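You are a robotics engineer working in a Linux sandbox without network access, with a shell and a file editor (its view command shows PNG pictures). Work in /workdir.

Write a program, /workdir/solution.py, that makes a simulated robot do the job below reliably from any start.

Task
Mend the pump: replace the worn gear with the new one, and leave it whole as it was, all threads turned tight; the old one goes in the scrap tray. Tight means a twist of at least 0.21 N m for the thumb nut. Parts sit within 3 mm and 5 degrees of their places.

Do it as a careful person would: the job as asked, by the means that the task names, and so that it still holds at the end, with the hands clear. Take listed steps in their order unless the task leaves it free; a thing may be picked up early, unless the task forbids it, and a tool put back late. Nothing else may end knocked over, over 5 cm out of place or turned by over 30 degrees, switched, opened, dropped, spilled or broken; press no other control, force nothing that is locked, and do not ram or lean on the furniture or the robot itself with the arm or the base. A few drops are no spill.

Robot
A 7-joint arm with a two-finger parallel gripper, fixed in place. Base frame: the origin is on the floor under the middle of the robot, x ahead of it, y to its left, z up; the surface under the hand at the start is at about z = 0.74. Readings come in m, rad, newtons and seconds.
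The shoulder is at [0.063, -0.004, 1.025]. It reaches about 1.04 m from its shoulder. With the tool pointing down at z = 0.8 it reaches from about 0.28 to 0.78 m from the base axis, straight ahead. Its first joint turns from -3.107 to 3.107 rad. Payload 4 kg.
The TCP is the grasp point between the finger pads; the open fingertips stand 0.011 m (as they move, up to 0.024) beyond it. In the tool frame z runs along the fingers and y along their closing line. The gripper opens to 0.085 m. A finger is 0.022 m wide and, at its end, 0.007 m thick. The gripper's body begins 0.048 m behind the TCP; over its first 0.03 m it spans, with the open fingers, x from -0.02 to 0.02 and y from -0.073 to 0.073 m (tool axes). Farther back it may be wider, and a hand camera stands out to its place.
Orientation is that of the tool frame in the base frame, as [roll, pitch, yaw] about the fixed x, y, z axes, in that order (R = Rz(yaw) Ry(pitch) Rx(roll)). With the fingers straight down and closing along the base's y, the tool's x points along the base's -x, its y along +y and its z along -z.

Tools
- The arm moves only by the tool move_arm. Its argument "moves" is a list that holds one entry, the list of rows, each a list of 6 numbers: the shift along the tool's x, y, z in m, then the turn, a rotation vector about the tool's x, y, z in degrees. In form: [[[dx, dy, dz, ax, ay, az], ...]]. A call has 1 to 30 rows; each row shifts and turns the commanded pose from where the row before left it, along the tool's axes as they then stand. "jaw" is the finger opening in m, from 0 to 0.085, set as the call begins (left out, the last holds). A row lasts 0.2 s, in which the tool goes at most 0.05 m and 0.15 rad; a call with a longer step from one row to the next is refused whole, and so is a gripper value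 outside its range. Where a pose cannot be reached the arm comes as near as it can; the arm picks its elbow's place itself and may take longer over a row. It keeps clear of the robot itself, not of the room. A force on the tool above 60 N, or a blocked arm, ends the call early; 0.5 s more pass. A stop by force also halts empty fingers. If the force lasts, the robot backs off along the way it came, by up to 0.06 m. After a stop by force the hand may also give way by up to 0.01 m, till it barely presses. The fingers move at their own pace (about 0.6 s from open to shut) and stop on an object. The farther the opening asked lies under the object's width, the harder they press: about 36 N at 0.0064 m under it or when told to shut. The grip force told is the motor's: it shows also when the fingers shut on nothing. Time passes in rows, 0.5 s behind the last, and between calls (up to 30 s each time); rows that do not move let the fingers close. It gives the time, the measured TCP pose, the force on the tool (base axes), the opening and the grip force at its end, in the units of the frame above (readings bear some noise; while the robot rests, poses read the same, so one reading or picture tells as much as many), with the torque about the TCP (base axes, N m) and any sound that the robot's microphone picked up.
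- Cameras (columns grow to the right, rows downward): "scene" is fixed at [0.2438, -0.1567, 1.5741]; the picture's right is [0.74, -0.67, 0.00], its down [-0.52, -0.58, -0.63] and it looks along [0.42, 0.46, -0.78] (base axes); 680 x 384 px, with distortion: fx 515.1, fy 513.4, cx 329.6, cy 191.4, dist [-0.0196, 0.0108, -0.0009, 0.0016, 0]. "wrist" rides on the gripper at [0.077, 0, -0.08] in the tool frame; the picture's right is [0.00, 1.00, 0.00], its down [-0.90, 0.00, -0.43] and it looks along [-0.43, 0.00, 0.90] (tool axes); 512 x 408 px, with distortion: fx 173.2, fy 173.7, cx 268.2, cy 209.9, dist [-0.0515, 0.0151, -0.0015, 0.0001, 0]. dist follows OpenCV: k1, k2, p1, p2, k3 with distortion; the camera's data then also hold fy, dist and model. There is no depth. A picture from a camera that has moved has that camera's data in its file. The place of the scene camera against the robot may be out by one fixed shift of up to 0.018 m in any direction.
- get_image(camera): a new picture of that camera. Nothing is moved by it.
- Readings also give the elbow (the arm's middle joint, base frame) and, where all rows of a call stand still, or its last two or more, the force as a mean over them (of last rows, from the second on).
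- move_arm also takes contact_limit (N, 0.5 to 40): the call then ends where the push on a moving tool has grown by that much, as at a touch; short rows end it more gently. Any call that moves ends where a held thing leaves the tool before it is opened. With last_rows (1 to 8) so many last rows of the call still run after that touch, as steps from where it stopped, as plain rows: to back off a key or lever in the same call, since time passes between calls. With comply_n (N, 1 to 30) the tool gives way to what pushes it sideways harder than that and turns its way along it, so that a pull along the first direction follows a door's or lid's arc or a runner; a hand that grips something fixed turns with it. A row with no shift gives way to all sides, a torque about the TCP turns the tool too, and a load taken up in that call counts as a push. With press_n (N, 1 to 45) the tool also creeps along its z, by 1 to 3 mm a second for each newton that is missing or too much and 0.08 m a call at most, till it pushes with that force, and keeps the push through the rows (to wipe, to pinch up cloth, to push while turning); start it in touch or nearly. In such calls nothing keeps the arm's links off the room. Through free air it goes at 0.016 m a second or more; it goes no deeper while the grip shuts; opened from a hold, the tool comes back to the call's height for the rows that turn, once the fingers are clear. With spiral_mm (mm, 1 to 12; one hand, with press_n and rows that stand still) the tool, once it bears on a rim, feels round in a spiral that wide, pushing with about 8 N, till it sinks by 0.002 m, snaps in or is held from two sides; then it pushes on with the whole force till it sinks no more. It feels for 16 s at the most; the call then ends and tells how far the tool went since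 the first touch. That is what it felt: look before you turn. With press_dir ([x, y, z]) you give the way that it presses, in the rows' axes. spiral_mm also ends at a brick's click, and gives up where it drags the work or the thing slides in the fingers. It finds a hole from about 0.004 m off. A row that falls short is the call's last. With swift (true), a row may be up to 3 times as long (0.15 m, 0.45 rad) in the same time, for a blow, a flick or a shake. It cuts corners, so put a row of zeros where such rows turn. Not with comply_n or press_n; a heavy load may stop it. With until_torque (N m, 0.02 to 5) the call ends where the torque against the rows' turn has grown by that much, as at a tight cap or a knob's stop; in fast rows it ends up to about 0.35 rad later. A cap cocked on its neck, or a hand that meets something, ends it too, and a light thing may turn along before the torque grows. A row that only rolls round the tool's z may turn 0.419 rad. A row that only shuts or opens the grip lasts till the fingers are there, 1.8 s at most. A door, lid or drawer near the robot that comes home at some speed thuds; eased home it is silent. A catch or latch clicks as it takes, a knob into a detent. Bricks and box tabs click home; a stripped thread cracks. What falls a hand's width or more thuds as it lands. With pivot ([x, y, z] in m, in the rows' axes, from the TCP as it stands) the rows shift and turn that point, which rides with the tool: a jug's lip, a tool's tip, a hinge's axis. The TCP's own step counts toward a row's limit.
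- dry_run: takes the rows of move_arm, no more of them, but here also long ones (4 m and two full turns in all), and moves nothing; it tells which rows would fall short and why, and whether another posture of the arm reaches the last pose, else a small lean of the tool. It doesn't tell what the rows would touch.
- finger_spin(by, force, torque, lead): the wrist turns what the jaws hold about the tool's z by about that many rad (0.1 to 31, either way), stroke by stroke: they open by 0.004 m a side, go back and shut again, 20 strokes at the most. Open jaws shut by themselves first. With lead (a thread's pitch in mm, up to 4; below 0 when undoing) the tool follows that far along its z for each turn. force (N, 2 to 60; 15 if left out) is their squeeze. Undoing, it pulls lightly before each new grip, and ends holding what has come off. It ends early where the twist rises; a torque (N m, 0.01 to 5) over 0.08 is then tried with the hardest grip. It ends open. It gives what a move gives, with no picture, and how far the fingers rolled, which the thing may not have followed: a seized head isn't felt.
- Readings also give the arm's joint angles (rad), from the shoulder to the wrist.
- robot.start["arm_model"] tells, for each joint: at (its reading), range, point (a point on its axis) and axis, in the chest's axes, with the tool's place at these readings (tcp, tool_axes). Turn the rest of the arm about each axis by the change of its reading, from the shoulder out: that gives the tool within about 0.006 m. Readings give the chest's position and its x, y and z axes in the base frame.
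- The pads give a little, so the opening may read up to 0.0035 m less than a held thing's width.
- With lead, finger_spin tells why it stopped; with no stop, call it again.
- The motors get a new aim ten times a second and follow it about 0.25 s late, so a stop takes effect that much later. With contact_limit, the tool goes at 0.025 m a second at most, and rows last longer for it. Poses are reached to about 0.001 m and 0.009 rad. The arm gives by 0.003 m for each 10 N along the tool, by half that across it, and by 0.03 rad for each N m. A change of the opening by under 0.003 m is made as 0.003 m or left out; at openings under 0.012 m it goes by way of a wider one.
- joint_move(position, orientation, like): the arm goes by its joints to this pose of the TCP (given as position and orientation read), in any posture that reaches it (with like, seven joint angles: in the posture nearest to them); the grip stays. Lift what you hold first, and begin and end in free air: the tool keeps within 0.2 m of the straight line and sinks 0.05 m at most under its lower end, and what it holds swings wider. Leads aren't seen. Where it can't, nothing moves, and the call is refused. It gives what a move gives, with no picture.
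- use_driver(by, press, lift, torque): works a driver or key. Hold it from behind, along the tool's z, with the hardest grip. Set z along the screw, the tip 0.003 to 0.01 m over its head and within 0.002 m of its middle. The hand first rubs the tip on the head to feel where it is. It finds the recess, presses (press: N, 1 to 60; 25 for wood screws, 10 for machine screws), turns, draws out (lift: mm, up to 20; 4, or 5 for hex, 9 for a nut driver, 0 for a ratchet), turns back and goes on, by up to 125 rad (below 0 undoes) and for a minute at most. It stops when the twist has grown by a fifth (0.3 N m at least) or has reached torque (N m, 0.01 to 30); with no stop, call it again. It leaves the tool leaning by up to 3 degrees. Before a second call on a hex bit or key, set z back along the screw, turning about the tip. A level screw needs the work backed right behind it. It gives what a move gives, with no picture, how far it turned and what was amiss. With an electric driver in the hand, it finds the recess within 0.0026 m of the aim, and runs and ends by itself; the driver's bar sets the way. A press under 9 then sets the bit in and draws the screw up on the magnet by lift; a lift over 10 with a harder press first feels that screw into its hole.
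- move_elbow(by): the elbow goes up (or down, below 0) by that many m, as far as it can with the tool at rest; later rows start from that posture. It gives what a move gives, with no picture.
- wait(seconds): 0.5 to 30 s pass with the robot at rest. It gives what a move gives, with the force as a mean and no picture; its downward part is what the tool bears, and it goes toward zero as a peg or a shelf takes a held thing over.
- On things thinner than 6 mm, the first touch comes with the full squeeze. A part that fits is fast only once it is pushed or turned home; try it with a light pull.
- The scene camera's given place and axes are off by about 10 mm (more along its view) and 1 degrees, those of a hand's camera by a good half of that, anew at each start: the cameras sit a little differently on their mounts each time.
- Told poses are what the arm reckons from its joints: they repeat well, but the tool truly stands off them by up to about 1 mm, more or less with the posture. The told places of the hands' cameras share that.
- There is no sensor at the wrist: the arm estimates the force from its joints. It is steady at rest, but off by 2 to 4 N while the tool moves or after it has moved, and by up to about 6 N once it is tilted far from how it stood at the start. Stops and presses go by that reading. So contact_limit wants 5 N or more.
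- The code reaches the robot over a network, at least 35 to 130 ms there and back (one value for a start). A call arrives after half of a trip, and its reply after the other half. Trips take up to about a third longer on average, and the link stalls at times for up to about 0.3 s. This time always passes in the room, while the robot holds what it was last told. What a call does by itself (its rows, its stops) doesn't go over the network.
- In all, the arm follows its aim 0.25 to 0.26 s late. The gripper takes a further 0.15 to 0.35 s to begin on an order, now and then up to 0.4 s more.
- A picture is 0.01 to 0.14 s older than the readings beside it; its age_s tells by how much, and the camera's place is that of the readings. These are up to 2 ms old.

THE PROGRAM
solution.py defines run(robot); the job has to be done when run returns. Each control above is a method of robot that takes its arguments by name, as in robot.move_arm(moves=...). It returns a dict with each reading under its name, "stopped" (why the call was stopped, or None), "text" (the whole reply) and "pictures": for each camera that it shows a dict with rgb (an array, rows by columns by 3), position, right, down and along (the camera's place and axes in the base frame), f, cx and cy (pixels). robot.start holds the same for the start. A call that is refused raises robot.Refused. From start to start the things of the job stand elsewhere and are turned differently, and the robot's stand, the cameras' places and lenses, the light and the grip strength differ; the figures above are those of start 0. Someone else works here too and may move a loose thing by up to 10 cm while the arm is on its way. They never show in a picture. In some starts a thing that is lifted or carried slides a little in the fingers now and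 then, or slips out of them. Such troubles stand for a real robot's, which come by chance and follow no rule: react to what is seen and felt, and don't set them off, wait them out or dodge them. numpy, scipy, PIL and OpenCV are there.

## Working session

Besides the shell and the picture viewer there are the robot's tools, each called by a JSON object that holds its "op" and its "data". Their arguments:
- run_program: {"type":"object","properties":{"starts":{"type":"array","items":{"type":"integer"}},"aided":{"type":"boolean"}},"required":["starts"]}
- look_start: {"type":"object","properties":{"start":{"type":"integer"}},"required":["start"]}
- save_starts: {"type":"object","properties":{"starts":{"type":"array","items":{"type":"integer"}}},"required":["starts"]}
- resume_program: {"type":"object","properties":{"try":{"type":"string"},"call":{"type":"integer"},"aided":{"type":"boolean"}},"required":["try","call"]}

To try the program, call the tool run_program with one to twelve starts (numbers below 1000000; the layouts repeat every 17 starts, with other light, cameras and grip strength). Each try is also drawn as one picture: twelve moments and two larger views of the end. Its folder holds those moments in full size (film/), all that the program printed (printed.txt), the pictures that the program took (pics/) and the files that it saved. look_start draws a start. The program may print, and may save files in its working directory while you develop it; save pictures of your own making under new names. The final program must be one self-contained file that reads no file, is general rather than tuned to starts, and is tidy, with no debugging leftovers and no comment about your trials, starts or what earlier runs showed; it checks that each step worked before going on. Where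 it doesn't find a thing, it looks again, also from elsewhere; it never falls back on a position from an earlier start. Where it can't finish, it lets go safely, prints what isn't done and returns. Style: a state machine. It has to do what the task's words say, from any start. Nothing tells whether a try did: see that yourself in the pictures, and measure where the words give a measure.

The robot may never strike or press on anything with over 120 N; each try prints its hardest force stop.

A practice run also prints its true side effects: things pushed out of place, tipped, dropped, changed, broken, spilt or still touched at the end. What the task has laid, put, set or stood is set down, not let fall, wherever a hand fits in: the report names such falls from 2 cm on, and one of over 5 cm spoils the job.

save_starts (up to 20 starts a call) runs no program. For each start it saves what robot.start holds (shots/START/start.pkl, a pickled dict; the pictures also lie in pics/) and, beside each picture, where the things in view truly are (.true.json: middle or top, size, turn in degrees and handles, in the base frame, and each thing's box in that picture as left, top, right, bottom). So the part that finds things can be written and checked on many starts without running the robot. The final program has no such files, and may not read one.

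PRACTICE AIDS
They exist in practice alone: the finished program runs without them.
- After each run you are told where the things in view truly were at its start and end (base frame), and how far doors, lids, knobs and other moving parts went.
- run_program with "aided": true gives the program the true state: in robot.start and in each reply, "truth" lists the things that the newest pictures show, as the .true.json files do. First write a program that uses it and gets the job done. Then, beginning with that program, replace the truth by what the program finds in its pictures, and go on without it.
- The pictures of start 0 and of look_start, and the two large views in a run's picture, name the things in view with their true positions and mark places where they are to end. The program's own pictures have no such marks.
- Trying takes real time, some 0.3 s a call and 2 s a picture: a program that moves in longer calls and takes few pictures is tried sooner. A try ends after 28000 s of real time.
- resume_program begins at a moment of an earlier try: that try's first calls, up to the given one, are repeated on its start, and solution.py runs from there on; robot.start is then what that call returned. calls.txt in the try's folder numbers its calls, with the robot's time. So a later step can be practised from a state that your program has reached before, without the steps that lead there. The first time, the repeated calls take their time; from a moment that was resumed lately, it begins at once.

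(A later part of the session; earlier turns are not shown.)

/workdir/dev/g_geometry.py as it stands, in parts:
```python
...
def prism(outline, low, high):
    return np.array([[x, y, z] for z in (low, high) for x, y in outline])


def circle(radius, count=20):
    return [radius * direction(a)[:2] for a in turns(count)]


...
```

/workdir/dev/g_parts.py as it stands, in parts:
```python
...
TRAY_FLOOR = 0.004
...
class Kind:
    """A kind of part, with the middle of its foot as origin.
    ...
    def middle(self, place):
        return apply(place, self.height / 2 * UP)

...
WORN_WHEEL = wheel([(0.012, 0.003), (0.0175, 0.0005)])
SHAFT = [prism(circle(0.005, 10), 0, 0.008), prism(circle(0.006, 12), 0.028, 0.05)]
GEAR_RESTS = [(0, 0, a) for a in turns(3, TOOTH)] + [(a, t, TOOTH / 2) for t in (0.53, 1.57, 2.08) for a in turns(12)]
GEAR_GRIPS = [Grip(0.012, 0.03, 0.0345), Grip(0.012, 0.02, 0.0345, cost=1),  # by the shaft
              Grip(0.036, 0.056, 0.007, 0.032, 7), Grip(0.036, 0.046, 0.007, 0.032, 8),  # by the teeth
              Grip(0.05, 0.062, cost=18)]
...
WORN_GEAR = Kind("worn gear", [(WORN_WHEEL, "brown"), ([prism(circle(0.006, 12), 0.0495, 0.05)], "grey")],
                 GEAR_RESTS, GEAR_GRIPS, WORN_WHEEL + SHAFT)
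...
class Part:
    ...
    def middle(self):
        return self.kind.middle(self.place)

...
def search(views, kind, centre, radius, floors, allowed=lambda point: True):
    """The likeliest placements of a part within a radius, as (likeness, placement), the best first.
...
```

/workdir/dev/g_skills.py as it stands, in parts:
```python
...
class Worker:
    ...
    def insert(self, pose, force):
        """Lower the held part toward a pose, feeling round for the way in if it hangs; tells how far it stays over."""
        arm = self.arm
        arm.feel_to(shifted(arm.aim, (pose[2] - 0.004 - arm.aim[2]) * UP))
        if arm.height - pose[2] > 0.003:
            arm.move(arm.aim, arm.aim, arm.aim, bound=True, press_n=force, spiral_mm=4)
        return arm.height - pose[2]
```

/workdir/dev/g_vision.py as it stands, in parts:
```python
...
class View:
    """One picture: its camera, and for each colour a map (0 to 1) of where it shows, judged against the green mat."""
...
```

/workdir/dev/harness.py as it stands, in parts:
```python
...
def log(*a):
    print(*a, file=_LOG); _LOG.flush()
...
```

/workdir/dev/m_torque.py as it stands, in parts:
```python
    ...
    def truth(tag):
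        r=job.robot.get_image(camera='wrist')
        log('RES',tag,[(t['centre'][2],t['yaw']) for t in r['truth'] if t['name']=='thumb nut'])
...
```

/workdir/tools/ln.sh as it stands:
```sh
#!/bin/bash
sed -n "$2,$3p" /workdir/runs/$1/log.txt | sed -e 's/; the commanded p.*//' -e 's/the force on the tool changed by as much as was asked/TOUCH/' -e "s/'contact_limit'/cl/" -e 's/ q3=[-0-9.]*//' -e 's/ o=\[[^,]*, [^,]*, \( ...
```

View /workdir/view/tray_gear.png

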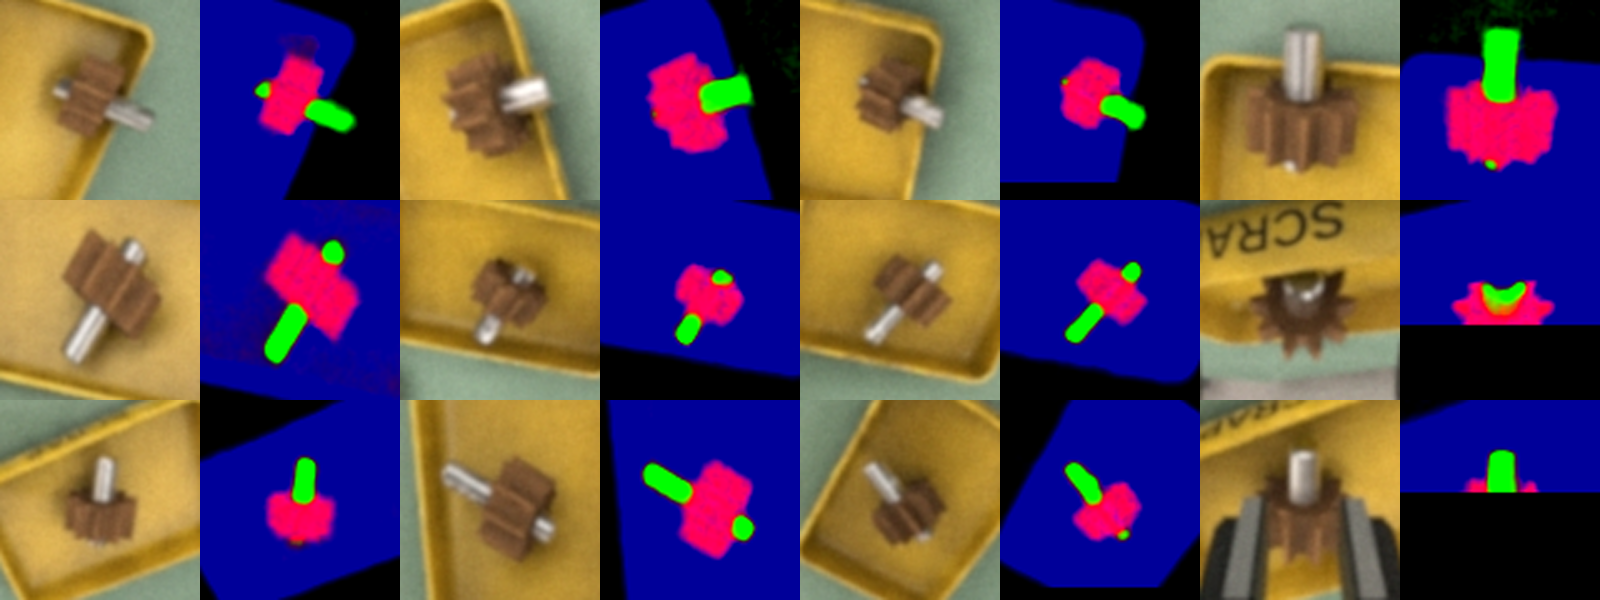

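```bash
cd /workdir; tools/ln.sh 045_start0 800 905 190 | grep -v "image *$\|search scrap" | cut -c1-200 | head -90; echo ...; tools/ln.sh 045_start0 905 1114 190 | grep " T \|identify [0-9]\.\|SETB\|^>" | head -40
```

```text
 search worn gear 4 0.54 [ 0.732 -0.029 0.7574] t122 y-35.4 | 0.54 [ 0.732 -0.0289 0.7574] t122 y-35.4 | 0.46 [ 0.7429 -0.0283 0.7576] t86 y79.9
 search worn gear 4 0.57 [ 0.7316 -0.0292 0.7601] t116 y30.4 | 0.57 [ 0.7316 -0.0292 0.7601] t116 y30.4 | 0.57 [ 0.7315 -0.0289 0.7602] t114 y-42.3
< identify 0.5396713018417358 [ 0.732 -0.029 0.7574] t122 askew True
 [507] move9 {cl: 8} t=1100.5 p=[ 0.7354 -0.0209 0.7771] h=-0.182 q7=-0.45 F=[0.1, -0.3, 4.0] Mz=-0.01 w=0.0563 
 [508] move1 {'jaw': 0} t=1102.2 p=[ 0.7344 -0.0225 0.7764] h=-0.18 q7=-0.46 F=[-0.8, -2.3, 3.6] Mz=0.02 w=0.0371 
> lift worn gear (real 1536)
 [509] move7 {cl: 15} t=1104.2 p=[ 0.7343 -0.0221 0.8045] h=-0.18 q7=-0.44 F=[-0.5, -1.4, -2.6] Mz=-0.07 w=0.0371 
< lift [ 0.0177 -0. 0.0108] tilt 70.3 yaw -27.1 Grip(width=0.036, opening=0.056, low=0.007, high=0.032, cost=7)
 [510] move26 t=1110.3 p=[0.7328 0.0127 0.8161] h=2.349 q7=1.89 F=[-1.1, 0.6, -0.3] Mz=-0.09 w=0.0371 
 T worn gear [0.739, 0.007, 0.802] y-134.0 t84 
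 T scrap tray [0.74, -0.003, 0.752] y-108.0 t0
< identify 0.8338561344146729 [ 0.7412 -0.0026 0.7518] t0 askew False
 [512] move3 t=1112.1 p=[0.7323 0.0063 0.8171] h=2.361 q7=1.92 F=[-0.9, -0.8, -1.2] Mz=0.06 w=0.0371 
 T worn gear [0.738, 0.0, 0.803] y-134.0 t84
< identify 0.8348352599143982 [ 0.7414 -0.0028 0.7518] t0 askew False
 [514] move11 {cl: 7} t=1115.0 p=[0.733 0.0054 0.7784] h=2.36 q7=1.89 F=[2.1, -0.3, -0.2] Mz=-0.07 w=0.0371 stopped in row 11: TOUCH
 [515] move1 {'jaw': 0.056} t=1116.1 p=[0.733 0.0054 0.7784] h=2.361 q7=1.89 F=[1.8, -0.3, -0.9] Mz=-0.07 w=0.056 
 [516] move1 t=1117.6 p=[0.7209 0.0162 0.8193] h=2.361 q7=1.89 F=[-1.1, -0.9, 0.7] Mz=0.04 w=0.056 
 [517] move5 {'jaw': 0.085} t=1120.1 p=[ 0.6924 -0.0336 0.899 ] h=2.356 q7=2.27 F=[-1.9, -2.2, -0.4] Mz=-0.01 w=0.0847 
 T worn gear [0.726, -0.016, 0.763] y-133.0 t90
 [519] move14 {'jaw': 0.085} t=1123.9 p=[ 0.7494 -0.1035 0.8997] h=0.785 q7=0.93 F=[1.1, -0.9, -1.9] Mz=0.02 w=0.0847 
 [521] move6 {'jaw': 0.085} t=1126.0 p=[0.7377 0.0547 0.8999] h=0.263 q7=0.19 F=[0.2, -2.1, -2.2] Mz=-0.18 w=0.0847 
< identify 0.8495144534111023 [ 0.7405 -0.0031 0.7518] t0 askew False
## OK after 0
> pick worn gear (real 1566)
 [523] move6 {'jaw': 0.085} t=1128.3 p=[ 0.5956 -0.0226 0.8991] h=0.263 q7=0.31 F=[0.1, -0.1, 0.8] Mz=-0.07 w=0.0847 
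 [525] move6 {'jaw': 0.085} t=1130.4 p=[ 0.7162 -0.0926 0.8991] h=0.264 q7=0.41 F=[-0.7, -0.4, 0.5] Mz=-0.09 w=0.0847 
 [527] move6 {'jaw': 0.085} t=1133.1 p=[0.7167 0.0461 0.8993] h=0.264 q7=0.20 F=[-1.0, -1.1, -0.6] Mz=0.01 w=0.0847 
 search worn gear 3 0.53 [ 0.7252 -0.0167 0.757 ] t89 y45.3 | 0.52 [ 0.7249 -0.0169 0.7571] t88 y43.5 | 0.52 [ 0.7249 -0.0169 0.7571] t88 y43.5
 search worn gear 3 0.62 [ 0.7153 -0.0061 0.7622] t93 y-127.6 | 0.62 [ 0.7153 -0.0061 0.7622] t93 y-127.6 | 0.62 [ 0.7252 -0.0154 0.7623] t92 y56.2
< identify 0.5469350147247314 [ 0.7153 -0.0061 0.7622] t93 askew True
 [529] move26 {'jaw': 0.056} t=1145.9 p=[0.698 0.0277 0.8058] h=2.583 q7=1.39 F=[0.3, -1.6, 1.2] Mz=0.04 w=0.056 
 [530] move1 t=1146.6 p=[0.6969 0.0277 0.8058] h=2.592 q7=1.39 F=[1.1, -2.0, 1.8] Mz=0.05 w=0.056 
 [531] move1 t=1147.4 p=[0.6979 0.0286 0.8062] h=2.592 q7=1.39 F=[2.6, -1.4, 1.5] Mz=-0.13 w=0.056 
 search worn gear 4 0.42 [ 0.7241 -0.0175 0.7571] t89 y43.8 | 0.41 [ 0.7254 -0.0167 0.7566] t89 y45.9 | 0.41 [ 0.7254 -0.0166 0.7566] t89 y45.8
 search worn gear 4 0.54 [ 0.7252 -0.0153 0.7631] t91 y52.3 | 0.54 [ 0.7253 -0.0154 0.7633] t90 y46.8 | 0.54 [ 0.725 -0.0153 0.7632] t92 y53.9
< identify 0.4687943387031555 [ 0.7252 -0.0153 0.7631] t91 askew True
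 [533] move10 {'jaw': 0.03} t=1157.1 p=[ 0.7406 -0.0307 0.8248] h=2.386 q7=2.31 F=[-1.0, -1.2, -1.9] Mz=-0.05 w=0.0301 
 [534] move1 t=1157.9 p=[ 0.7407 -0.0304 0.825 ] h=2.386 q7=2.30 F=[-1.3, -1.8, -2.0] Mz=-0.06 w=0.0301 
 [535] move9 {cl: 8} t=1160.2 p=[ 0.7406 -0.0296 0.7802] h=2.386 q7=2.29 F=[0.6, 1.5, 1.1] Mz=-0.06 w=0.0301 
 [536] move1 {'jaw': 0} t=1161.6 p=[ 0.7406 -0.0296 0.7801] h=2.386 q7=2.29 F=[0.7, 1.5, 1.2] Mz=-0.06 w=0.0119 
> lift worn gear (real 1613)
 [537] move7 {cl: 15} t=1163.5 p=[ 0.7409 -0.0298 0.8105] h=2.386 q7=2.29 F=[1.6, 0.6, -1.8] Mz=0.02 w=0.0119 
< lift [ 0.0458 -0. 0.0172] tilt 89.8 yaw 89.0 Grip(width=0.012, opening=0.03, low=0.0345, high=None, cost=0)
 [538] move4 t=1164.9 p=[0.7564 0.0309 0.8442] h=2.391 q7=2.27 F=[-0.9, -2.2, 0.9] Mz=-0.01 w=0.0119 
 [539] move1 {'jaw': 0.06} t=1166.3 p=[0.7559 0.0307 0.8416] h=2.391 q7=2.27 F=[0.5, -0.6, 0.4] Mz=-0.03 w=0.0598 
## DROPPED
## OK after 0
> scrap_worn_gear (real 1619)
 [540] move5 {'jaw': 0.085} t=1168.2 p=[ 0.6927 -0.0339 0.898 ] h=2.391 q7=2.27 F=[0.2, -1.3, -0.8] Mz=0.04 w=0.0847 
 T worn gear [0.75, -0.036, 0.763] y148.0 t90 
 T scrap tray [0.741, 0.002, 0.752] y-109.0 t0
 [542] move14 {'jaw': 0.085} t=1171.8 p=[ 0.7498 -0.1051 0.8987] h=0.817 q7=0.94 F=[-0.5, 0.0, -0.1] Mz=-0.02 w=0.0847 
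 [544] move6 {'jaw': 0.085} t=1173.8 p=[0.737 0.0537 0.8996] h=0.296 q7=0.20 F=[-0.6, -0.5, -0.3] Mz=-0.06 w=0.0847 
< identify 0.8435504722595215 [0.7407 0.0019 0.7518] t0 askew False
> pick worn gear (real 1628)
 [546] move6 {'jaw': 0.085} t=1176.2 p=[ 0.6305 -0.0437 0.8991] h=0.297 q7=0.34 F=[-1.7, 1.2, 0.1] Mz=-0.04 w=0.0847 
 [548] move6 {'jaw': 0.085} t=1178.3 p=[ 0.7509 -0.1119 0.8991] h=0.295 q7=0.45 F=[-1.5, -1.3, 1.3] Mz=-0.06 w=0.0847 
 [550] move6 {'jaw': 0.085} t=1180.3 p=[0.7503 0.0261 0.8989] h=0.295 q7=0.24 F=[-0.6, -1.1, 0.1] Mz=0.12 w=0.0847 
 search worn gear 3 0.61 [ 0.7494 -0.0346 0.7567] t91 y-30.5 | 0.61 [ 0.7494 -0.0346 0.7567] t91 y-30.5 | 0.61 [ 0.7494 -0.0347 0.7567] t91 y-29.9
 search worn gear 3 0.66 [ 0.7498 -0.035 0.7609] t92 y-28.8 | 0.66 [ 0.7498 -0.035 0.7609] t92 y-28.8 | 0.66 [ 0.7498 -0.0348 0.7616] t93 y-27.7
< identify 0.6085948348045349 [ 0.7494 -0.0346 0.7567] t91 askew True
 [552] move8 {'jaw': 0.056} t=1190.7 p=[ 0.7525 -0.0288 0.8188] h=0.998 q7=1.00 F=[0.0, 0.0, -0.6] Mz=-0.08 w=0.056 
 [553] move1 t=1191.6 p=[ 0.7534 -0.0297 0.8185] h=0.998 q7=1.00 F=[-0.9, 0.1, -0.7] Mz=-0.06 w=0.056 
 [554] move1 t=1193.1 p=[ 0.7521 -0.0296 0.817 ] h=0.998 q7=1.00 F=[0.2, -1.7, -0.5] Mz=-0.03 w=0.056 
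 search worn gear 4 0.61 [ 0.7494 -0.0346 0.7567] t91 y-30.1 | 0.61 [ 0.7494 -0.0346 0.7567] t91 y-30.1 | 0.61 [ 0.7494 -0.0347 0.7567] t91 y-29.9
 search worn gear 4 0.66 [ 0.7497 -0.0349 0.7609] t92 y-28.9 | 0.66 [ 0.7497 -0.0349 0.7609] t92 y-28.9 | 0.66 [ 0.7502 -0.0351 0.7614] t93 y85.8
< identify 0.6088087558746338 [ 0.7494 -0.0346 0.7567] t91 askew True
 [556] move1 t=1199.2 p=[ 0.7522 -0.0297 0.8181] h=1.007 q7=1.01 F=[-0.2, -1.6, 0.2] Mz=-0.01 w=0.056 
 [557] move9 {cl: 8} t=1201.5 p=[ 0.7525 -0.0298 0.7727] h=1.007 q7=1.01 F=[0.0, 0.2, 1.2] Mz=0.12 w=0.056 
 [558] move1 {'jaw': 0} t=1207.1 p=[ 0.7525 -0.0291 0.7741] h=1.007 q7=1.00 F=[-0.7, -0.7, 2.3] Mz=0.11 w=0.0388 
> lift worn gear (real 1670)
 [559] move7 {cl: 15} t=1209.0 p=[ 0.7526 -0.0291 0.8027] h=1.007 q7=1.01 F=[1.5, -0.7, -3.0] Mz=0.0 w=0.0388 
< lift [0.0183 0. 0.0172] tilt 90.0 yaw 89.9 Grip(width=0.036, opening=0.056, low=0.007, high=0.032, cost=7)
 [560] move9 t=1211.8 p=[0.7465 0.0034 0.8165] h=0.267 q7=0.25 F=[-0.2, -1.7, -0.3] Mz=0.01 w=0.0388 
 T worn gear [0.741, 0.003, 0.805] y102.0 t88 
 T scrap tray [0.77, 0.036, 0.793] y-165.0 t2
< identify 0.61005291223526 [0.7923 0.0531 0.7518] t0 askew False
 [562] move8 t=1214.7 p=[0.7905 0.0515 0.8194] h=0.524 q7=0.64 F=[0.9, 0.3, -0.5] Mz=0.11 w=0.0388 
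 T worn gear [0.79, 0.053, 0.807] y160.0 t118 
 T scrap tray [0.811, 0.093, 0.814] y-150.0 t28
< identify 0 [0.7923 0.0531 0.7518] t0 askew False
...
 T worn gear [0.668, 0.028, 0.889] y117.0 t88 
 T scrap tray [0.688, 0.068, 0.877] y-150.0 t2
 T worn gear [0.789, -0.04, 0.888] y127.0 t94 
 T scrap tray [0.81, -0.001, 0.879] y-150.0 t6
 T worn gear [0.748, 0.029, 0.888] y118.0 t89 
 T scrap tray [0.768, 0.068, 0.876] y-150.0 t1
 T worn gear [0.485, 0.006, 0.887] y118.0 t89 
 T scrap tray [0.504, 0.046, 0.875] y-150.0 t1
 T worn gear [0.605, -0.064, 0.888] y118.0 t89 
 T scrap tray [0.624, -0.025, 0.876] y-150.0 t1
 T worn gear [0.605, 0.076, 0.889] y117.0 t89 
 T scrap tray [0.624, 0.116, 0.877] y-150.0 t2
< identify 0.6080224728584289 [0.6413 0.1381 0.8359] t2 askew True
 T worn gear [0.517, 0.113, 0.972] y118.0 t89 
 T scrap tray [0.536, 0.153, 0.96] y-150.0 t1
 T worn gear [0.637, 0.044, 0.971] y117.0 t89 
 T scrap tray [0.656, 0.083, 0.959] y-150.0 t2
 T worn gear [0.638, 0.183, 0.972] y117.0 t89 
 T scrap tray [0.657, 0.222, 0.96] y-150.0 t2
 T worn gear [0.485, 0.225, 0.889] y117.0 t89 
 T scrap tray [0.505, 0.265, 0.877] y-150.0 t2
 T worn gear [0.606, 0.156, 0.889] y118.0 t89 
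 T scrap tray [0.625, 0.196, 0.877] y-150.0 t1
 T worn gear [0.605, 0.296, 0.888] y118.0 t89 
 T scrap tray [0.624, 0.335, 0.876] y-150.0 t1
< identify 0.5596412634849548 [0.6171 0.3582 0.8435] t5 askew True
 T worn gear [0.493, 0.333, 0.987] y118.0 t89 
 T scrap tray [0.512, 0.373, 0.975] y-150.0 t1
 T worn gear [0.612, 0.265, 0.986] y117.0 t89 
 T scrap tray [0.632, 0.305, 0.974] y-150.0 t1
 T worn gear [0.613, 0.403, 0.986] y125.0 t93 
 T scrap tray [0.633, 0.443, 0.977] y-150.0 t3
 T worn gear [0.485, -0.194, 0.888] y117.0 t88 
 T scrap tray [0.504, -0.154, 0.876] y-150.0 t2
 T worn gear [0.605, -0.263, 0.889] y117.0 t88 
 T scrap tray [0.624, -0.224, 0.877] y-150.0 t2
 T worn gear [0.606, -0.125, 0.888] y118.0 t89 
 T scrap tray [0.625, -0.086, 0.876] y-150.0 t1
 T worn gear [0.304, -0.013, 0.888] y147.0 t89 
 T scrap tray [0.301, 0.031, 0.876] y-120.0 t2
```

```bash
cd /workdir/dev; cat > t34.py <<'E'
import sys,re,glob,pickle,os
sys.path.insert(0,'/workdir/dev')
from g_job import *
from multiprocessing import Pool
import warnings; warnings.simplefilter('ignore')
def cases():
    for f in sorted(glob.glob('/workdir/runs/0[234]*/log.txt')):
        d=os.path.dirname(f); imgs=[]; fresh=False
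        for l in open(f):
            m=re.match(r'\s+\[(\d+)\] image',l)
            if m: imgs.append(int(m[1])); fresh=True
            m=re.match(r'\s+search worn gear (3) ',l)
            if m and fresh:
                fresh=False; yield d,imgs[-int(m[1]):]
def load(c):
    d,ns=c; views=[]; truth={}
    for n in ns:
        (k,pic,tr),mount,table,pump,pose=pickle.load(open(f'{d}/pic{n:03d}.pkl','rb'))
        views.append(View(pic,mount))
        for t in tr or []:
            if 'centre' in t: truth[t['name']]=t
    return views,truth,table
KINDS={'disc':WORN_GEAR,
 'shaft':Kind("worn gear", [(WORN_WHEEL, "brown"), (SHAFT[1:], "grey")], GEAR_RESTS, GEAR_GRIPS, WORN_WHEEL + SHAFT),
 'end':Kind("worn gear", [(WORN_WHEEL, "brown"), ([prism(circle(0.006, 12), 0.036, 0.05)], "grey")], GEAR_RESTS, GEAR_GRIPS, WORN_WHEEL + SHAFT)}
def work(c):
    try: views,truth,table=load(c)
    except Exception as e: return None
    t=truth.get('worn gear'); tray=truth.get('scrap tray')
    if not t: return None
    ctr=np.array(t['centre']); mid=np.mean([v.origin for v in views],0)
    if np.linalg.norm((ctr-mid)[:2])>0.12: return None
    inside=bool(tray) and np.linalg.norm((ctr-tray['centre'])[:2])<0.058 and ctr[2]<0.78
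    out={}
    for name,kind in KINDS.items():
        fl=table+TRAY_FLOOR*inside
        a=search(views,kind,ctr+[0.004,0.003,0],0.04,[fl])
        b=search(views,kind,ctr+[0.004,0.003,0],0.04,table+np.arange(0,0.095,0.01))
        f=lambda r:[(round(float(s),2),round(float(np.linalg.norm((kind.middle(p)-ctr)))*1000,1),int(np.degrees(np.arccos(np.clip(p[2,2],-1,1))))) for s,p in r]
        out[name]=(f(a),f(b))
    return c[0].split('/')[-1],c[1][0],t['tilt'],round(ctr[2],3),inside,out
if __name__=='__main__':
    cs=list(cases()); print(len(cs))
    with Pool(4) as p: R=[r for r in p.map(work,cs,1) if r]
    pickle.dump(R,open('gearcases.pkl','wb'))
E
time timeout 570 python3 t34.py; nproc
```

```text
373
2
real	9m30.014s
user	0m0.658s
sys	0m0.088s
```

```bash
pkill -f t34.py; cd /workdir; ls; ls dev; wc -l dev/g_*.py; md5sum final_v3.py solution.py
```

```text
dev
dev_bak1
dev_bak2
dev_bak3
dev_bak4
final_v1.py
final_v2.py
final_v3.py
pics
runs
shots
solution.py
start0
tools
view
build.py
data.py
g_arm.py
g_bench.py
g_geometry.py
g_job.py
g_parts.py
g_skills.py
g_vision.py
hand_overlay.py
harness.py
lib0.py
m_drop.py
m_gear.py
m_measure.py
m_probe.py
m_sag.py
m_scrap.py
m_slide.py
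m_slip.py
m_stress.py
m_tilt.py
m_torque.py
m_tray.py
motion0.py
mount12.npy
mount13.npy
mount14.npy
mount15.npy
mount3.npy
mount4.npy
mount6.npy
mount9.npy
nutcases.pkl
nutcases2.pkl
p1.py
p2.py
rep.py
rings.py
sub.py
survey.py
t1.py
t10.py
t11.py
t12.py
t13.py
t14.py
t15.py
t16.py
t17.py
t18.py
t19.py
t2.py
t20.py
t21.py
t22.py
t23.py
t24.py
t25.py
t26.py
t3.py
t30.py
t31.py
t32.py
t33.py
t34.py
t4.py
t5.py
t6.py
t7.py
t8.py
t9.py
v_hold.png
vis0.py
  185 dev/g_arm.py
  148 dev/g_bench.py
   76 dev/g_geometry.py
  382 dev/g_job.py
  219 dev/g_parts.py
  266 dev/g_skills.py
  142 dev/g_vision.py
 1418 total
bec15235562db8ddb9fa8162e26c1b6f  final_v3.py
e506ffc05af561f500365e298e275279  solution.py
```

```bash
cd /workdir/dev; cat g_parts.py; cat g_bench.py
```

```text
from g_vision import *
# ---------------------------------------------------------------- the parts

STUD, BORE = 0.054, 0.0165  # from the pump's middle, along it
GEAR_SEAT, GEAR_FACE, COVER_SEAT, NUT_SEAT, STUD_TOP = 0.014, 0.042, 0.046, 0.068, 0.082  # over the table
TRAY_FLOOR = 0.004
TOOTH = 2 * np.pi / 10
LEAD = 0.00125 / (2 * np.pi)  # of the studs' thread, in m per rad
THREAD = 0.007  # how far over its seat a nut meets the thread
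PAD = 0.022  # width of a finger
BITE = 0.007  # how far from their tips the fingers cross a part's axis, where there is room
CELL = 0.002
CLEAR = 0.7  # likeness that leaves no doubt

# A way to hold a part: its width there and the opening on the way in. The fingertips stay over low when they come from
# the part's top, and under high when they come from its foot; with neither, the fingers close on its two ends.
Grip = namedtuple("Grip", "width opening low high cost", defaults=[None, None, 0])


class Kind:
    """A kind of part, with the middle of its foot as origin.

    Its bodies, as (convex pieces, colour), are what pictures show of it, and its bulk is the room that it takes.
    Rests are the (yaw, tilt, spin) in which it can lie."""

    def __init__(self, name, bodies, rests, grips=(), bulk=None):
        self.name, self.bodies, self.rests, self.grips = name, bodies, rests, grips
        self.pieces, self.colour = bodies[0]
        self.corners, self.solid = np.concatenate(bulk or self.pieces), filled(bulk or self.pieces)
        self.height = self.corners[:, 2].max()

    def resting(self, figures, floor):
        """Placement on a floor, from x and y of its middle, yaw, tilt and spin."""
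        place = frame((0, 0, 0), *figures[2:5])
        place[:2, 3] = figures[:2] - place[:2, 2] * self.height / 2
        place[2, 3] = floor - self.lowest(place)
        return place

    def middle(self, place):
        return apply(place, self.height / 2 * UP)

    def lowest(self, place):
        return apply(place, self.corners)[:, 2].min()

    def grasps(self, place):
        """Cost, frame of the fingertips and grip for each grasp.

        The more it slants, the more grasps it takes to stand the part up; the camera limits the slant on its side."""
        sides, slants = turns(2), [0, -25, 25, -45, 45, -135, 135, 180]
        if self is not COVER:
            place = frame(place[:3, 3], np.arctan2(place[1, 2], place[0, 2]), np.arccos(np.clip(place[2, 2], -1, 1)))
            sides, slants = turns(24), range(-170, 181, 10)
        depths = [(BITE, 0, 0), (0.003, 0, 2), (BITE, 0.007, 2), (0.003, 0.007, 4)]  # bite, shift toward the end, cost
        for side, slant, grip, (bite, shift, cost) in itertools.product(sides, np.radians(slants), self.grips, depths):
            corner = PAD / 2 * abs(np.sin(slant)) + bite * abs(np.cos(slant)) + shift
            cost += grip.cost + 3 * sum([slant != 0, abs(slant - 0.09) > 0.88, abs(slant - 0.09) > 2.45])
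            if grip.low and abs(slant) < 1.6:
                axis = frame((grip.low + corner) * UP, side, np.pi + slant)
            elif grip.high:
                axis = frame((grip.high - corner) * UP, side, np.pi + slant)
            elif not grip.low and slant == 0:
                axis = frame(self.height / 2 * UP, side + np.pi / 2, np.pi / 2, np.pi / 2)
            else:
                continue
            yield cost, place @ axis @ frame(bite * UP), grip

    def stencil(self, rest):
        """Filter that answers 1 to the part's footprint in a clear surrounding."""
        half = int(np.abs(self.corners).max() / CELL) + 16
        inside = np.zeros((2 * half + 1,) * 2, np.uint8)
        for piece in self.pieces:
            cells = apply(self.resting(np.r_[0, 0, rest], 0), piece)[:, 1::-1] / CELL + half
            cv2.fillConvexPoly(inside, cv2.convexHull(cells.round().astype(np.int32)), 1)
        around = ndimage.binary_dilation(inside, iterations=5) & (inside == 0)
        return inside / inside.sum() - around / around.sum()


def wheel(flank):
    """A gear's body, from the radii and half widths of a tooth."""
    tooth = prism([(radius, side * width) for radius, width in flank for side in (-1, 1)], 0.008, 0.028)
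    return [prism(circle(0.013), 0.008, 0.028), *(apply(frame(yaw=a), tooth) for a in turns(10))]


NEW_WHEEL = wheel([(0.012, 0.0034), (0.016, 0.0027), (0.019, 0.0008)])
WORN_WHEEL = wheel([(0.012, 0.003), (0.0175, 0.0005)])
SHAFT = [prism(circle(0.005, 10), 0, 0.008), prism(circle(0.006, 12), 0.028, 0.05)]
GEAR_RESTS = [(0, 0, a) for a in turns(3, TOOTH)] + [(a, t, TOOTH / 2) for t in (0.53, 1.57, 2.08) for a in turns(12)]
GEAR_GRIPS = [Grip(0.012, 0.03, 0.0345), Grip(0.012, 0.02, 0.0345, cost=1),  # by the shaft
              Grip(0.036, 0.056, 0.007, 0.032, 7), Grip(0.036, 0.046, 0.007, 0.032, 8),  # by the teeth
              Grip(0.05, 0.062, cost=18)]
NEW_GEAR = Kind("new gear", [(NEW_WHEEL + SHAFT, "pale")], GEAR_RESTS, GEAR_GRIPS)
WORN_GEAR = Kind("worn gear", [(WORN_WHEEL, "brown"), ([prism(circle(0.006, 12), 0.0495, 0.05)], "grey")],
                 GEAR_RESTS, GEAR_GRIPS, WORN_WHEEL + SHAFT)

NUT_GRIP = Grip(0.0275, 0.044, 0.0035, 0.0165)
NUT = Kind("thumb nut", [([prism(circle(0.009, 12), 0, 0.006), prism(circle(0.0135), 0.006, 0.019)], "nut")],
           [(0, 0, 0), (0, np.pi, 0)] + [(a, tilt, 0) for tilt in (0.91, np.pi / 2) for a in turns(10)],
           [NUT_GRIP, NUT_GRIP._replace(opening=0.035, cost=1), Grip(0.019, 0.029, cost=11)])

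CASE = rectangle(0.136, 0.056, 0.014)
COVER = Kind("cover", [([prism(CASE, 0, 0.022)], "blue")],
             [(a, tilt, np.pi / 2) for a in turns(18, np.pi) for tilt in (0, np.pi / 2)],
             [Grip(0.056, 0.078, 0.006, 0.017), Grip(0.056, 0.066, 0.006, 0.017, 1), Grip(0.022, 0.044, cost=11)])

TRAY_RIM = rectangle(0.129, 0.089, 0.012)
TRAY = Kind("scrap tray", [([prism(TRAY_RIM, 0, 0.025)], "yellow")], [(0, 0, a) for a in turns(12, np.pi)],
            bulk=[prism([a, b, 0.99 * a], 0, 0.025) for a, b in zip(TRAY_RIM, np.roll(TRAY_RIM, 1, 0))])

PLATE = [prism(rectangle(0.2, 0.09), 0, 0.01)]
PUMP = filled([*PLATE, prism(CASE, 0, COVER_SEAT), prism(rectangle(0.012, 0.104), 0.022, 0.036),  # with its ports
               *(prism(rectangle(0.012, 0.02), 0.042, 0.06) + [s * 0.08, 0, 0] for s in (-1, 1)),  # the gasket's tabs
               *(prism(circle(0.004), 0, STUD_TOP) + [s * STUD, 0, 0] for s in (-1, 1))])
PUMP = PUMP[(np.hypot(abs(PUMP[:, 0]) - BORE, PUMP[:, 1]) > 0.02) | (PUMP[:, 2] < GEAR_SEAT - 0.003)]


class Part:
    """One part: where it was last known to be, its seat in the pump, and how it sits in the hand while it is held."""

    def __init__(self, kind, place=None, seat=None):
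        self.kind, self.place, self.seat = kind, seat if place is None else place, seat
        self.hold = self.grip = None
        self.askew = False  # it has fallen, or was found off the table, so that its placement is only rough
        self.tried = []  # the placements at which grasps have failed since it was last held

    @property
    def middle(self):
        return self.kind.middle(self.place)

    @property
    def seated(self):
        return self.place is self.seat

    def near_seat(self, distance):
        return self.seat is not None and np.linalg.norm((self.middle - self.seat[:3, 3])[:2]) < distance

    def failures(self, place):
        """How many grasps have failed on it at about that placement."""
        axis = [0 * UP, 0.03 * UP]
        return sum(np.abs(apply(place, axis) - apply(tried, axis)).max() < 0.005 for tried in self.tried)

    def __str__(self):
        return "the " + self.kind.name


def settle(views, kind, figures, floor):
    """Likeness and placement of a part that rests on a floor about as the figures say."""
    tipped = np.sin(figures[3]) > 0.1
    spread = [0.01, 0.01, 0.4 if tipped else 1e-5, 0.03 if tipped else 1e-5, 0.3]
    figures = fit(views, kind.bodies, lambda x: kind.resting(x, floor), figures, spread, (5, 3, 2, 2))
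    place = kind.resting(figures, floor)
    return likeness(views, kind.bodies, place), place


def loosen(views, kind, place):
    """Likeness and placement of a part that lies about at a place, at whatever height and tilt."""
    def moved(x):
        return frame(x[:3]) @ place @ turned(x[3:], kind.height / 2 * UP)

    place = moved(fit(views, kind.bodies, moved, np.zeros(6), [0.01] * 3 + [0.2] * 3, (8, 6, 4, 3, 2, 2)))
    return likeness(views, kind.bodies, place), place


def from_above(views, colour, grid):
    """What each view shows of a colour at the points of a grid; NaN where it doesn't see them."""
    return np.array([sample(view.maps[colour], view.project(grid)) for view in views])


def search(views, kind, centre, radius, floors, allowed=lambda point: True):
    """The likeliest placements of a part within a radius, as (likeness, placement), the best first.

    On one floor the part rests; given several, it may lie at any height and tilt."""
    span = np.arange(-radius - 0.06, radius + 0.06, CELL)
    heights = np.add(floors, kind.height / 2)
    grid = np.stack(np.meshgrid(centre[0] + span, centre[1] + span, heights, indexing="ij"), -1)
    layers = np.stack([from_above(views, kind.colour, grid[:, :, k]) for k in range(len(floors))], -1)
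    shown = (np.nansum(layers, 0) / np.maximum(np.isfinite(layers).sum(0), 1)) ** min(len(floors), 2)
    answers = np.array([cv2.filter2D(shown, -1, kind.stencil(rest)).reshape(shown.shape) for rest in kind.rests])
    best = answers.max(0) * (np.linalg.norm(grid[..., :2] - centre[:2], axis=-1) < radius)
    peaks = map(tuple, np.argwhere((best == ndimage.maximum_filter(best, (11, 11, 5))) & (best > 0.18)))
    found = []
    for i, j, k in sorted((peak for peak in peaks if allowed(grid[peak])), key=lambda peak: -best[peak])[:6]:
        seeing = [view for view, layer in zip(views, layers) if np.isfinite(layer[i - 8:i + 9, j - 8:j + 9, k]).all()]
        seeing = sorted(seeing, key=lambda view: np.linalg.norm(view.origin - grid[i, j, k]))[:4] or views
        near = answers[:, i - 5:i + 6, j - 5:j + 6, k]
        trials = []
        for rest in np.argsort(-near.max((1, 2)))[:24]:
            if near[rest].max() > 0.7 * best[i, j, k]:
                di, dj = np.unravel_index(near[rest].argmax(), near[rest].shape)
                figures = np.r_[grid[i + di - 5, j + dj - 5, k, :2], kind.rests[rest]]
                if len(floors) == 1:
                    trials.append(settle(seeing, kind, figures, floors[0]))
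                else:
                    floor = heights[k] - kind.middle(kind.resting(figures, 0))[2]
                    trials.append(loosen(seeing, kind, kind.resting(figures, floor)))
        found += sorted(trials, key=lambda trial: -trial[0])[:3]
        if max(trial[0] for trial in trials) > CLEAR:
            break
    return sorted(found, key=lambda trial: -trial[0])


def hole_shows(views, place):
    """From 0 to 1: how clearly a nut's hole shows in its upper face; its outline tells little of its tilt."""
    face = NUT.height * (place[2, 2] > -0.5) * UP
    spots = [[face + radius * direction(a) for a in turns(8)] for radius in (0.0015, 0.007)]
    inside, around = from_above(views, "light", apply(place, spots)).mean(2).T
    return np.nan_to_num(ramp(inside / around, 0.95, 0.55)).mean()


def oriented(views, place, before):
    """Of the cover's placements with one outline, the true one: only its underside has bores for the shafts."""
    turns_over = [turned(vector, COVER.height / 2 * UP) for vector in np.pi * np.eye(4, 3)]
    places = [place @ turn for turn in turns_over]
    places.sort(key=lambda p: -(p[:3, :3] * before[:3, :3] * [3, 0, 1]).sum())
    if abs(place[2, 2]) < 0.5:
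        return places[0]
    upright, overturned = sorted(places[:2], key=lambda p: -p[2, 2])
    spots = [[[side * BORE, across, COVER.height] for side in (-1, 1)] for across in (0, -0.014, 0.014)]
    light = np.nanmedian(from_above(views, "light", apply(upright, spots)), (0, 2))
    return overturned if light[0] < 0.75 * light[1:].min() else upright
from g_arm import *
# ---------------------------------------------------------------- the bench: what is where, and how to get at it

APPROACH = 0.045
SAG = 0.015  # how far a part can slide down between the pads and still be held
LEAFLET_SLOPE = 2.7


class Bench:
    """Map of the table, and the choice of grasps, free places and ways that keep clear of what is on it."""

    def __init__(self, arm):
        self.arm = arm
        self.table = 0.74
        self.pump = None  # on the table, x along it and y away from the robot
        self.parts = []
        self.others = np.zeros((0, 3))  # points on the things that the job doesn't need
        self.spots = self.room = None  # places in front of the pump, and how far around each the mat is bare

    def on_pump(self, along=0.0, across=0.0, height=0.0):
        return apply(self.pump, [along, across, height])

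    def seat(self, along, height):
        return self.pump @ frame((along, 0, height))

    def place_pump(self, place):
        yaw = yaw_of(place) + np.pi * (place[:3, 1] @ (place[:3, 3] - self.arm.shoulder) < 0)
        self.pump = frame([*place[:2, 3], self.table], yaw)

    def solids(self, without=None):
        parts = [part for part in self.parts if part not in (without, self.arm.load)]
        return np.concatenate([apply(self.pump, PUMP), *(apply(part.place, part.kind.solid) for part in parts)])

    def chart(self, views):
        """Whatever else covers the mat is an obstacle: low, or behind the pump the leaflet that leans back."""
        cell = 0.004
        along, across = np.meshgrid(np.arange(-0.5, 0.5, cell), np.arange(-0.42, 0.36, cell), indexing="ij")
        grid = apply(self.pump, np.dstack([along, across, 0 * along]))
        layers = from_above(views, "thing", grid)
        mat = (layers < 0.4).any(0)
        known = np.concatenate([self.solids(), *(apply(part.place, filled(part.kind.pieces)) for part in self.parts)])
        unknown = ~mat & (cKDTree(known[:, :2]).query(grid[..., :2], distance_upper_bound=0.02)[0] > 0.008)
        tall = ndimage.binary_opening(ndimage.binary_closing(unknown & (across > 0.05)), np.ones((12, 12)))
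        tall = ndimage.binary_dilation(tall)
        low = grid[ndimage.binary_opening(unknown & np.isfinite(layers).any(0))]
        rise = np.minimum(tall.cumsum(1) * cell * LEAFLET_SLOPE, 0.27)
        self.others = np.concatenate([grid[tall] + rise[tall, None] * UP, low + 0.02 * UP, low + 0.01 * UP])
        front = across < -0.09
        self.spots, self.room = grid[front], ndimage.distance_transform_edt(np.pad(mat, 1))[1:-1, 1:-1][front] * cell

    def obstacles(self, without=None):
        return cKDTree(np.concatenate([self.others, self.solids(without)]))

    def possible(self, part, place):
        """Whether a part could be at a place: not inside anything, and borne by something."""
        distances = self.obstacles(part).query(apply(place, part.kind.solid), distance_upper_bound=0.01)[0]
        lowest = part.kind.lowest(place) - self.table
        return lowest > -0.007 and (distances < 0.0025).mean() < 0.2 and min(lowest, distances.min()) < 0.008

    def gaps(self, pose, spheres, obstacles):
        """Distance of each sphere of the hand from the table and from the nearest obstacle."""
        centres = apply(tool_of(pose), spheres[:, :3])
        distances = obstacles.query(centres, distance_upper_bound=0.1)[0]
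        return np.minimum(distances, centres[:, 2] - self.table) - spheres[:, 3]

    def trouble(self, pose, opening, obstacles):
        """Cost of a pose: none if it is roomy and near in heading, infinite if it is out of reach or hits something."""
        if not self.arm.reaches(pose):
            return np.inf
        spheres = hand_spheres(opening)
        gaps = self.gaps(pose, spheres, obstacles)
        if gaps.min() < 0.001 or self.gaps(backed(pose, APPROACH / 2), spheres, obstacles).min() < 0.001:
            return np.inf
        cramped = np.maximum(0.008 + spheres[:, 3] / 2 - gaps, 0).sum()
        wound = max(abs(self.arm.posture(pose)[2]) - 2.5, 0)
        return 30 * cramped + 2 * wound + np.linalg.norm(pose[4:]) + 0.08 * abs(pose[3] - self.arm.aim[3])

    def best_grasp(self, part, place):
        """Cost, pose and grip of the best way to take a part that stands at a place."""
        obstacles = self.obstacles(part)
        best = np.inf, None, None
        for cost, tips, grip in sorted(part.kind.grasps(place), key=lambda grasp: grasp[0]):
            if cost < best[0] and tips[2, 2] < -0.55:
                pose = self.arm.unwound(pose_of(tips @ frame(-fingertip(grip.width) * UP)))
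                cost += self.trouble(pose, grip.opening, obstacles)
                if cost < best[0] and self.arm.reaches(backed(pose, APPROACH)):
                    best = cost, pose, grip
        return best

    def nudges(self, part):
        """Start and end pose for each way to push a part along with the shut fingers, those toward free room first."""
        others, every = self.obstacles(part), self.obstacles()
        body, ways = apply(part.place, part.kind.solid), []
        for angle in sorted(turns(8), key=lambda a: -others.query(body + 0.02 * direction(a))[0].mean()):
            push = direction(angle)
            behind = part.middle - (((part.middle - body) @ push).max() + 0.011) * push
            heights = np.arange(body[:, 2].min() + 0.004, body[:, 2].max() - 0.003, 0.003) + fingertip(0)
            for height, side in itertools.product(heights, (-1, 1)):
                start = self.arm.unwound(np.r_[behind[:2], height, angle + side * np.pi / 2, 0, 0])
                end = shifted(start, 0.03 * push)
                costs = [self.trouble(pose, 0, others) for pose in np.linspace(start, end, 5)]
                if self.trouble(start, 0, every) + sum(costs) < np.inf:
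                    ways.append((start, end))
                    break
        return ways

    def releases(self, part, spot, floor, tilt):
        """Cost, pose and placement for each way to set the held part down at a spot with that tilt."""
        obstacles = self.obstacles()
        level = part.hold[1 if part.grip.low else 0, :3]  # the tool's axis that stays level
        spin = np.pi / 2 - np.arctan2(level[1], level[0])
        for yaw, flip in itertools.product(turns(24), turns(2)):
            place = part.kind.resting(np.r_[spot[:2], yaw, tilt, spin + flip], floor)
            tool = place @ np.linalg.inv(part.hold)
            if tool[2, 2] < -0.5:
                pose = self.arm.unwound(pose_of(tool))
                cost = self.trouble(pose, part.grip.opening, obstacles)
                if cost < np.inf and self.arm.reaches(backed(pose, APPROACH)):
                    yield cost, pose, place

    def free_spot(self, near, radius):
        """The place nearest to a point, in front of the pump and in easy reach, with the mat bare around it."""
        room = np.minimum(self.room, cKDTree(self.solids()[:, :2]).query(self.spots[:, :2])[0])
        reach = np.linalg.norm(self.spots[:, :2] - self.arm.shoulder[:2], axis=1)
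        faults = np.maximum(radius - room, 0) + np.maximum(abs(reach - 0.51) - 0.1, 0)
        return self.spots[(np.linalg.norm(self.spots - near, axis=1) + 10 * faults).argmin()]

    def shun(self, spot):
        self.room = np.minimum(self.room, np.linalg.norm(self.spots - spot, axis=1) - 0.04)

    def route(self, goal, opening):
        """Poses that lead to the goal as low and as straight as the obstacles allow."""
        arm, obstacles, spheres = self.arm, self.obstacles(), hand_spheres(opening)
        if arm.load:
            load = apply(arm.load.hold, arm.load.kind.solid[::5])
            spheres = np.r_[spheres, np.c_[load, np.full(len(load), SAG / 3)]]
        best = -np.inf, None
        for retreat, rise in itertools.product((0, 0.08, 0.16), (0.115, 0.135, 0.16, 0.2, 0.25)):
            first, last = (shifted(pose, max(self.table + rise - pose[2], 0) * UP) for pose in (arm.aim, goal))
            way = [first, *(shifted(pose, -retreat * self.pump[:3, 1]) for pose in (first, last) if retreat), last]
            way = [arm.within_reach(pose) for pose in way]
            gap = min(self.gaps(pose, spheres, obstacles).min()
                      for a, b in zip(way, way[1:]) for pose in np.linspace(a, b, 25))
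            if gap > best[0] + 0.002:
                best = gap, [*way, goal]
            if gap > 0.015:
                break
        return best[1]
```

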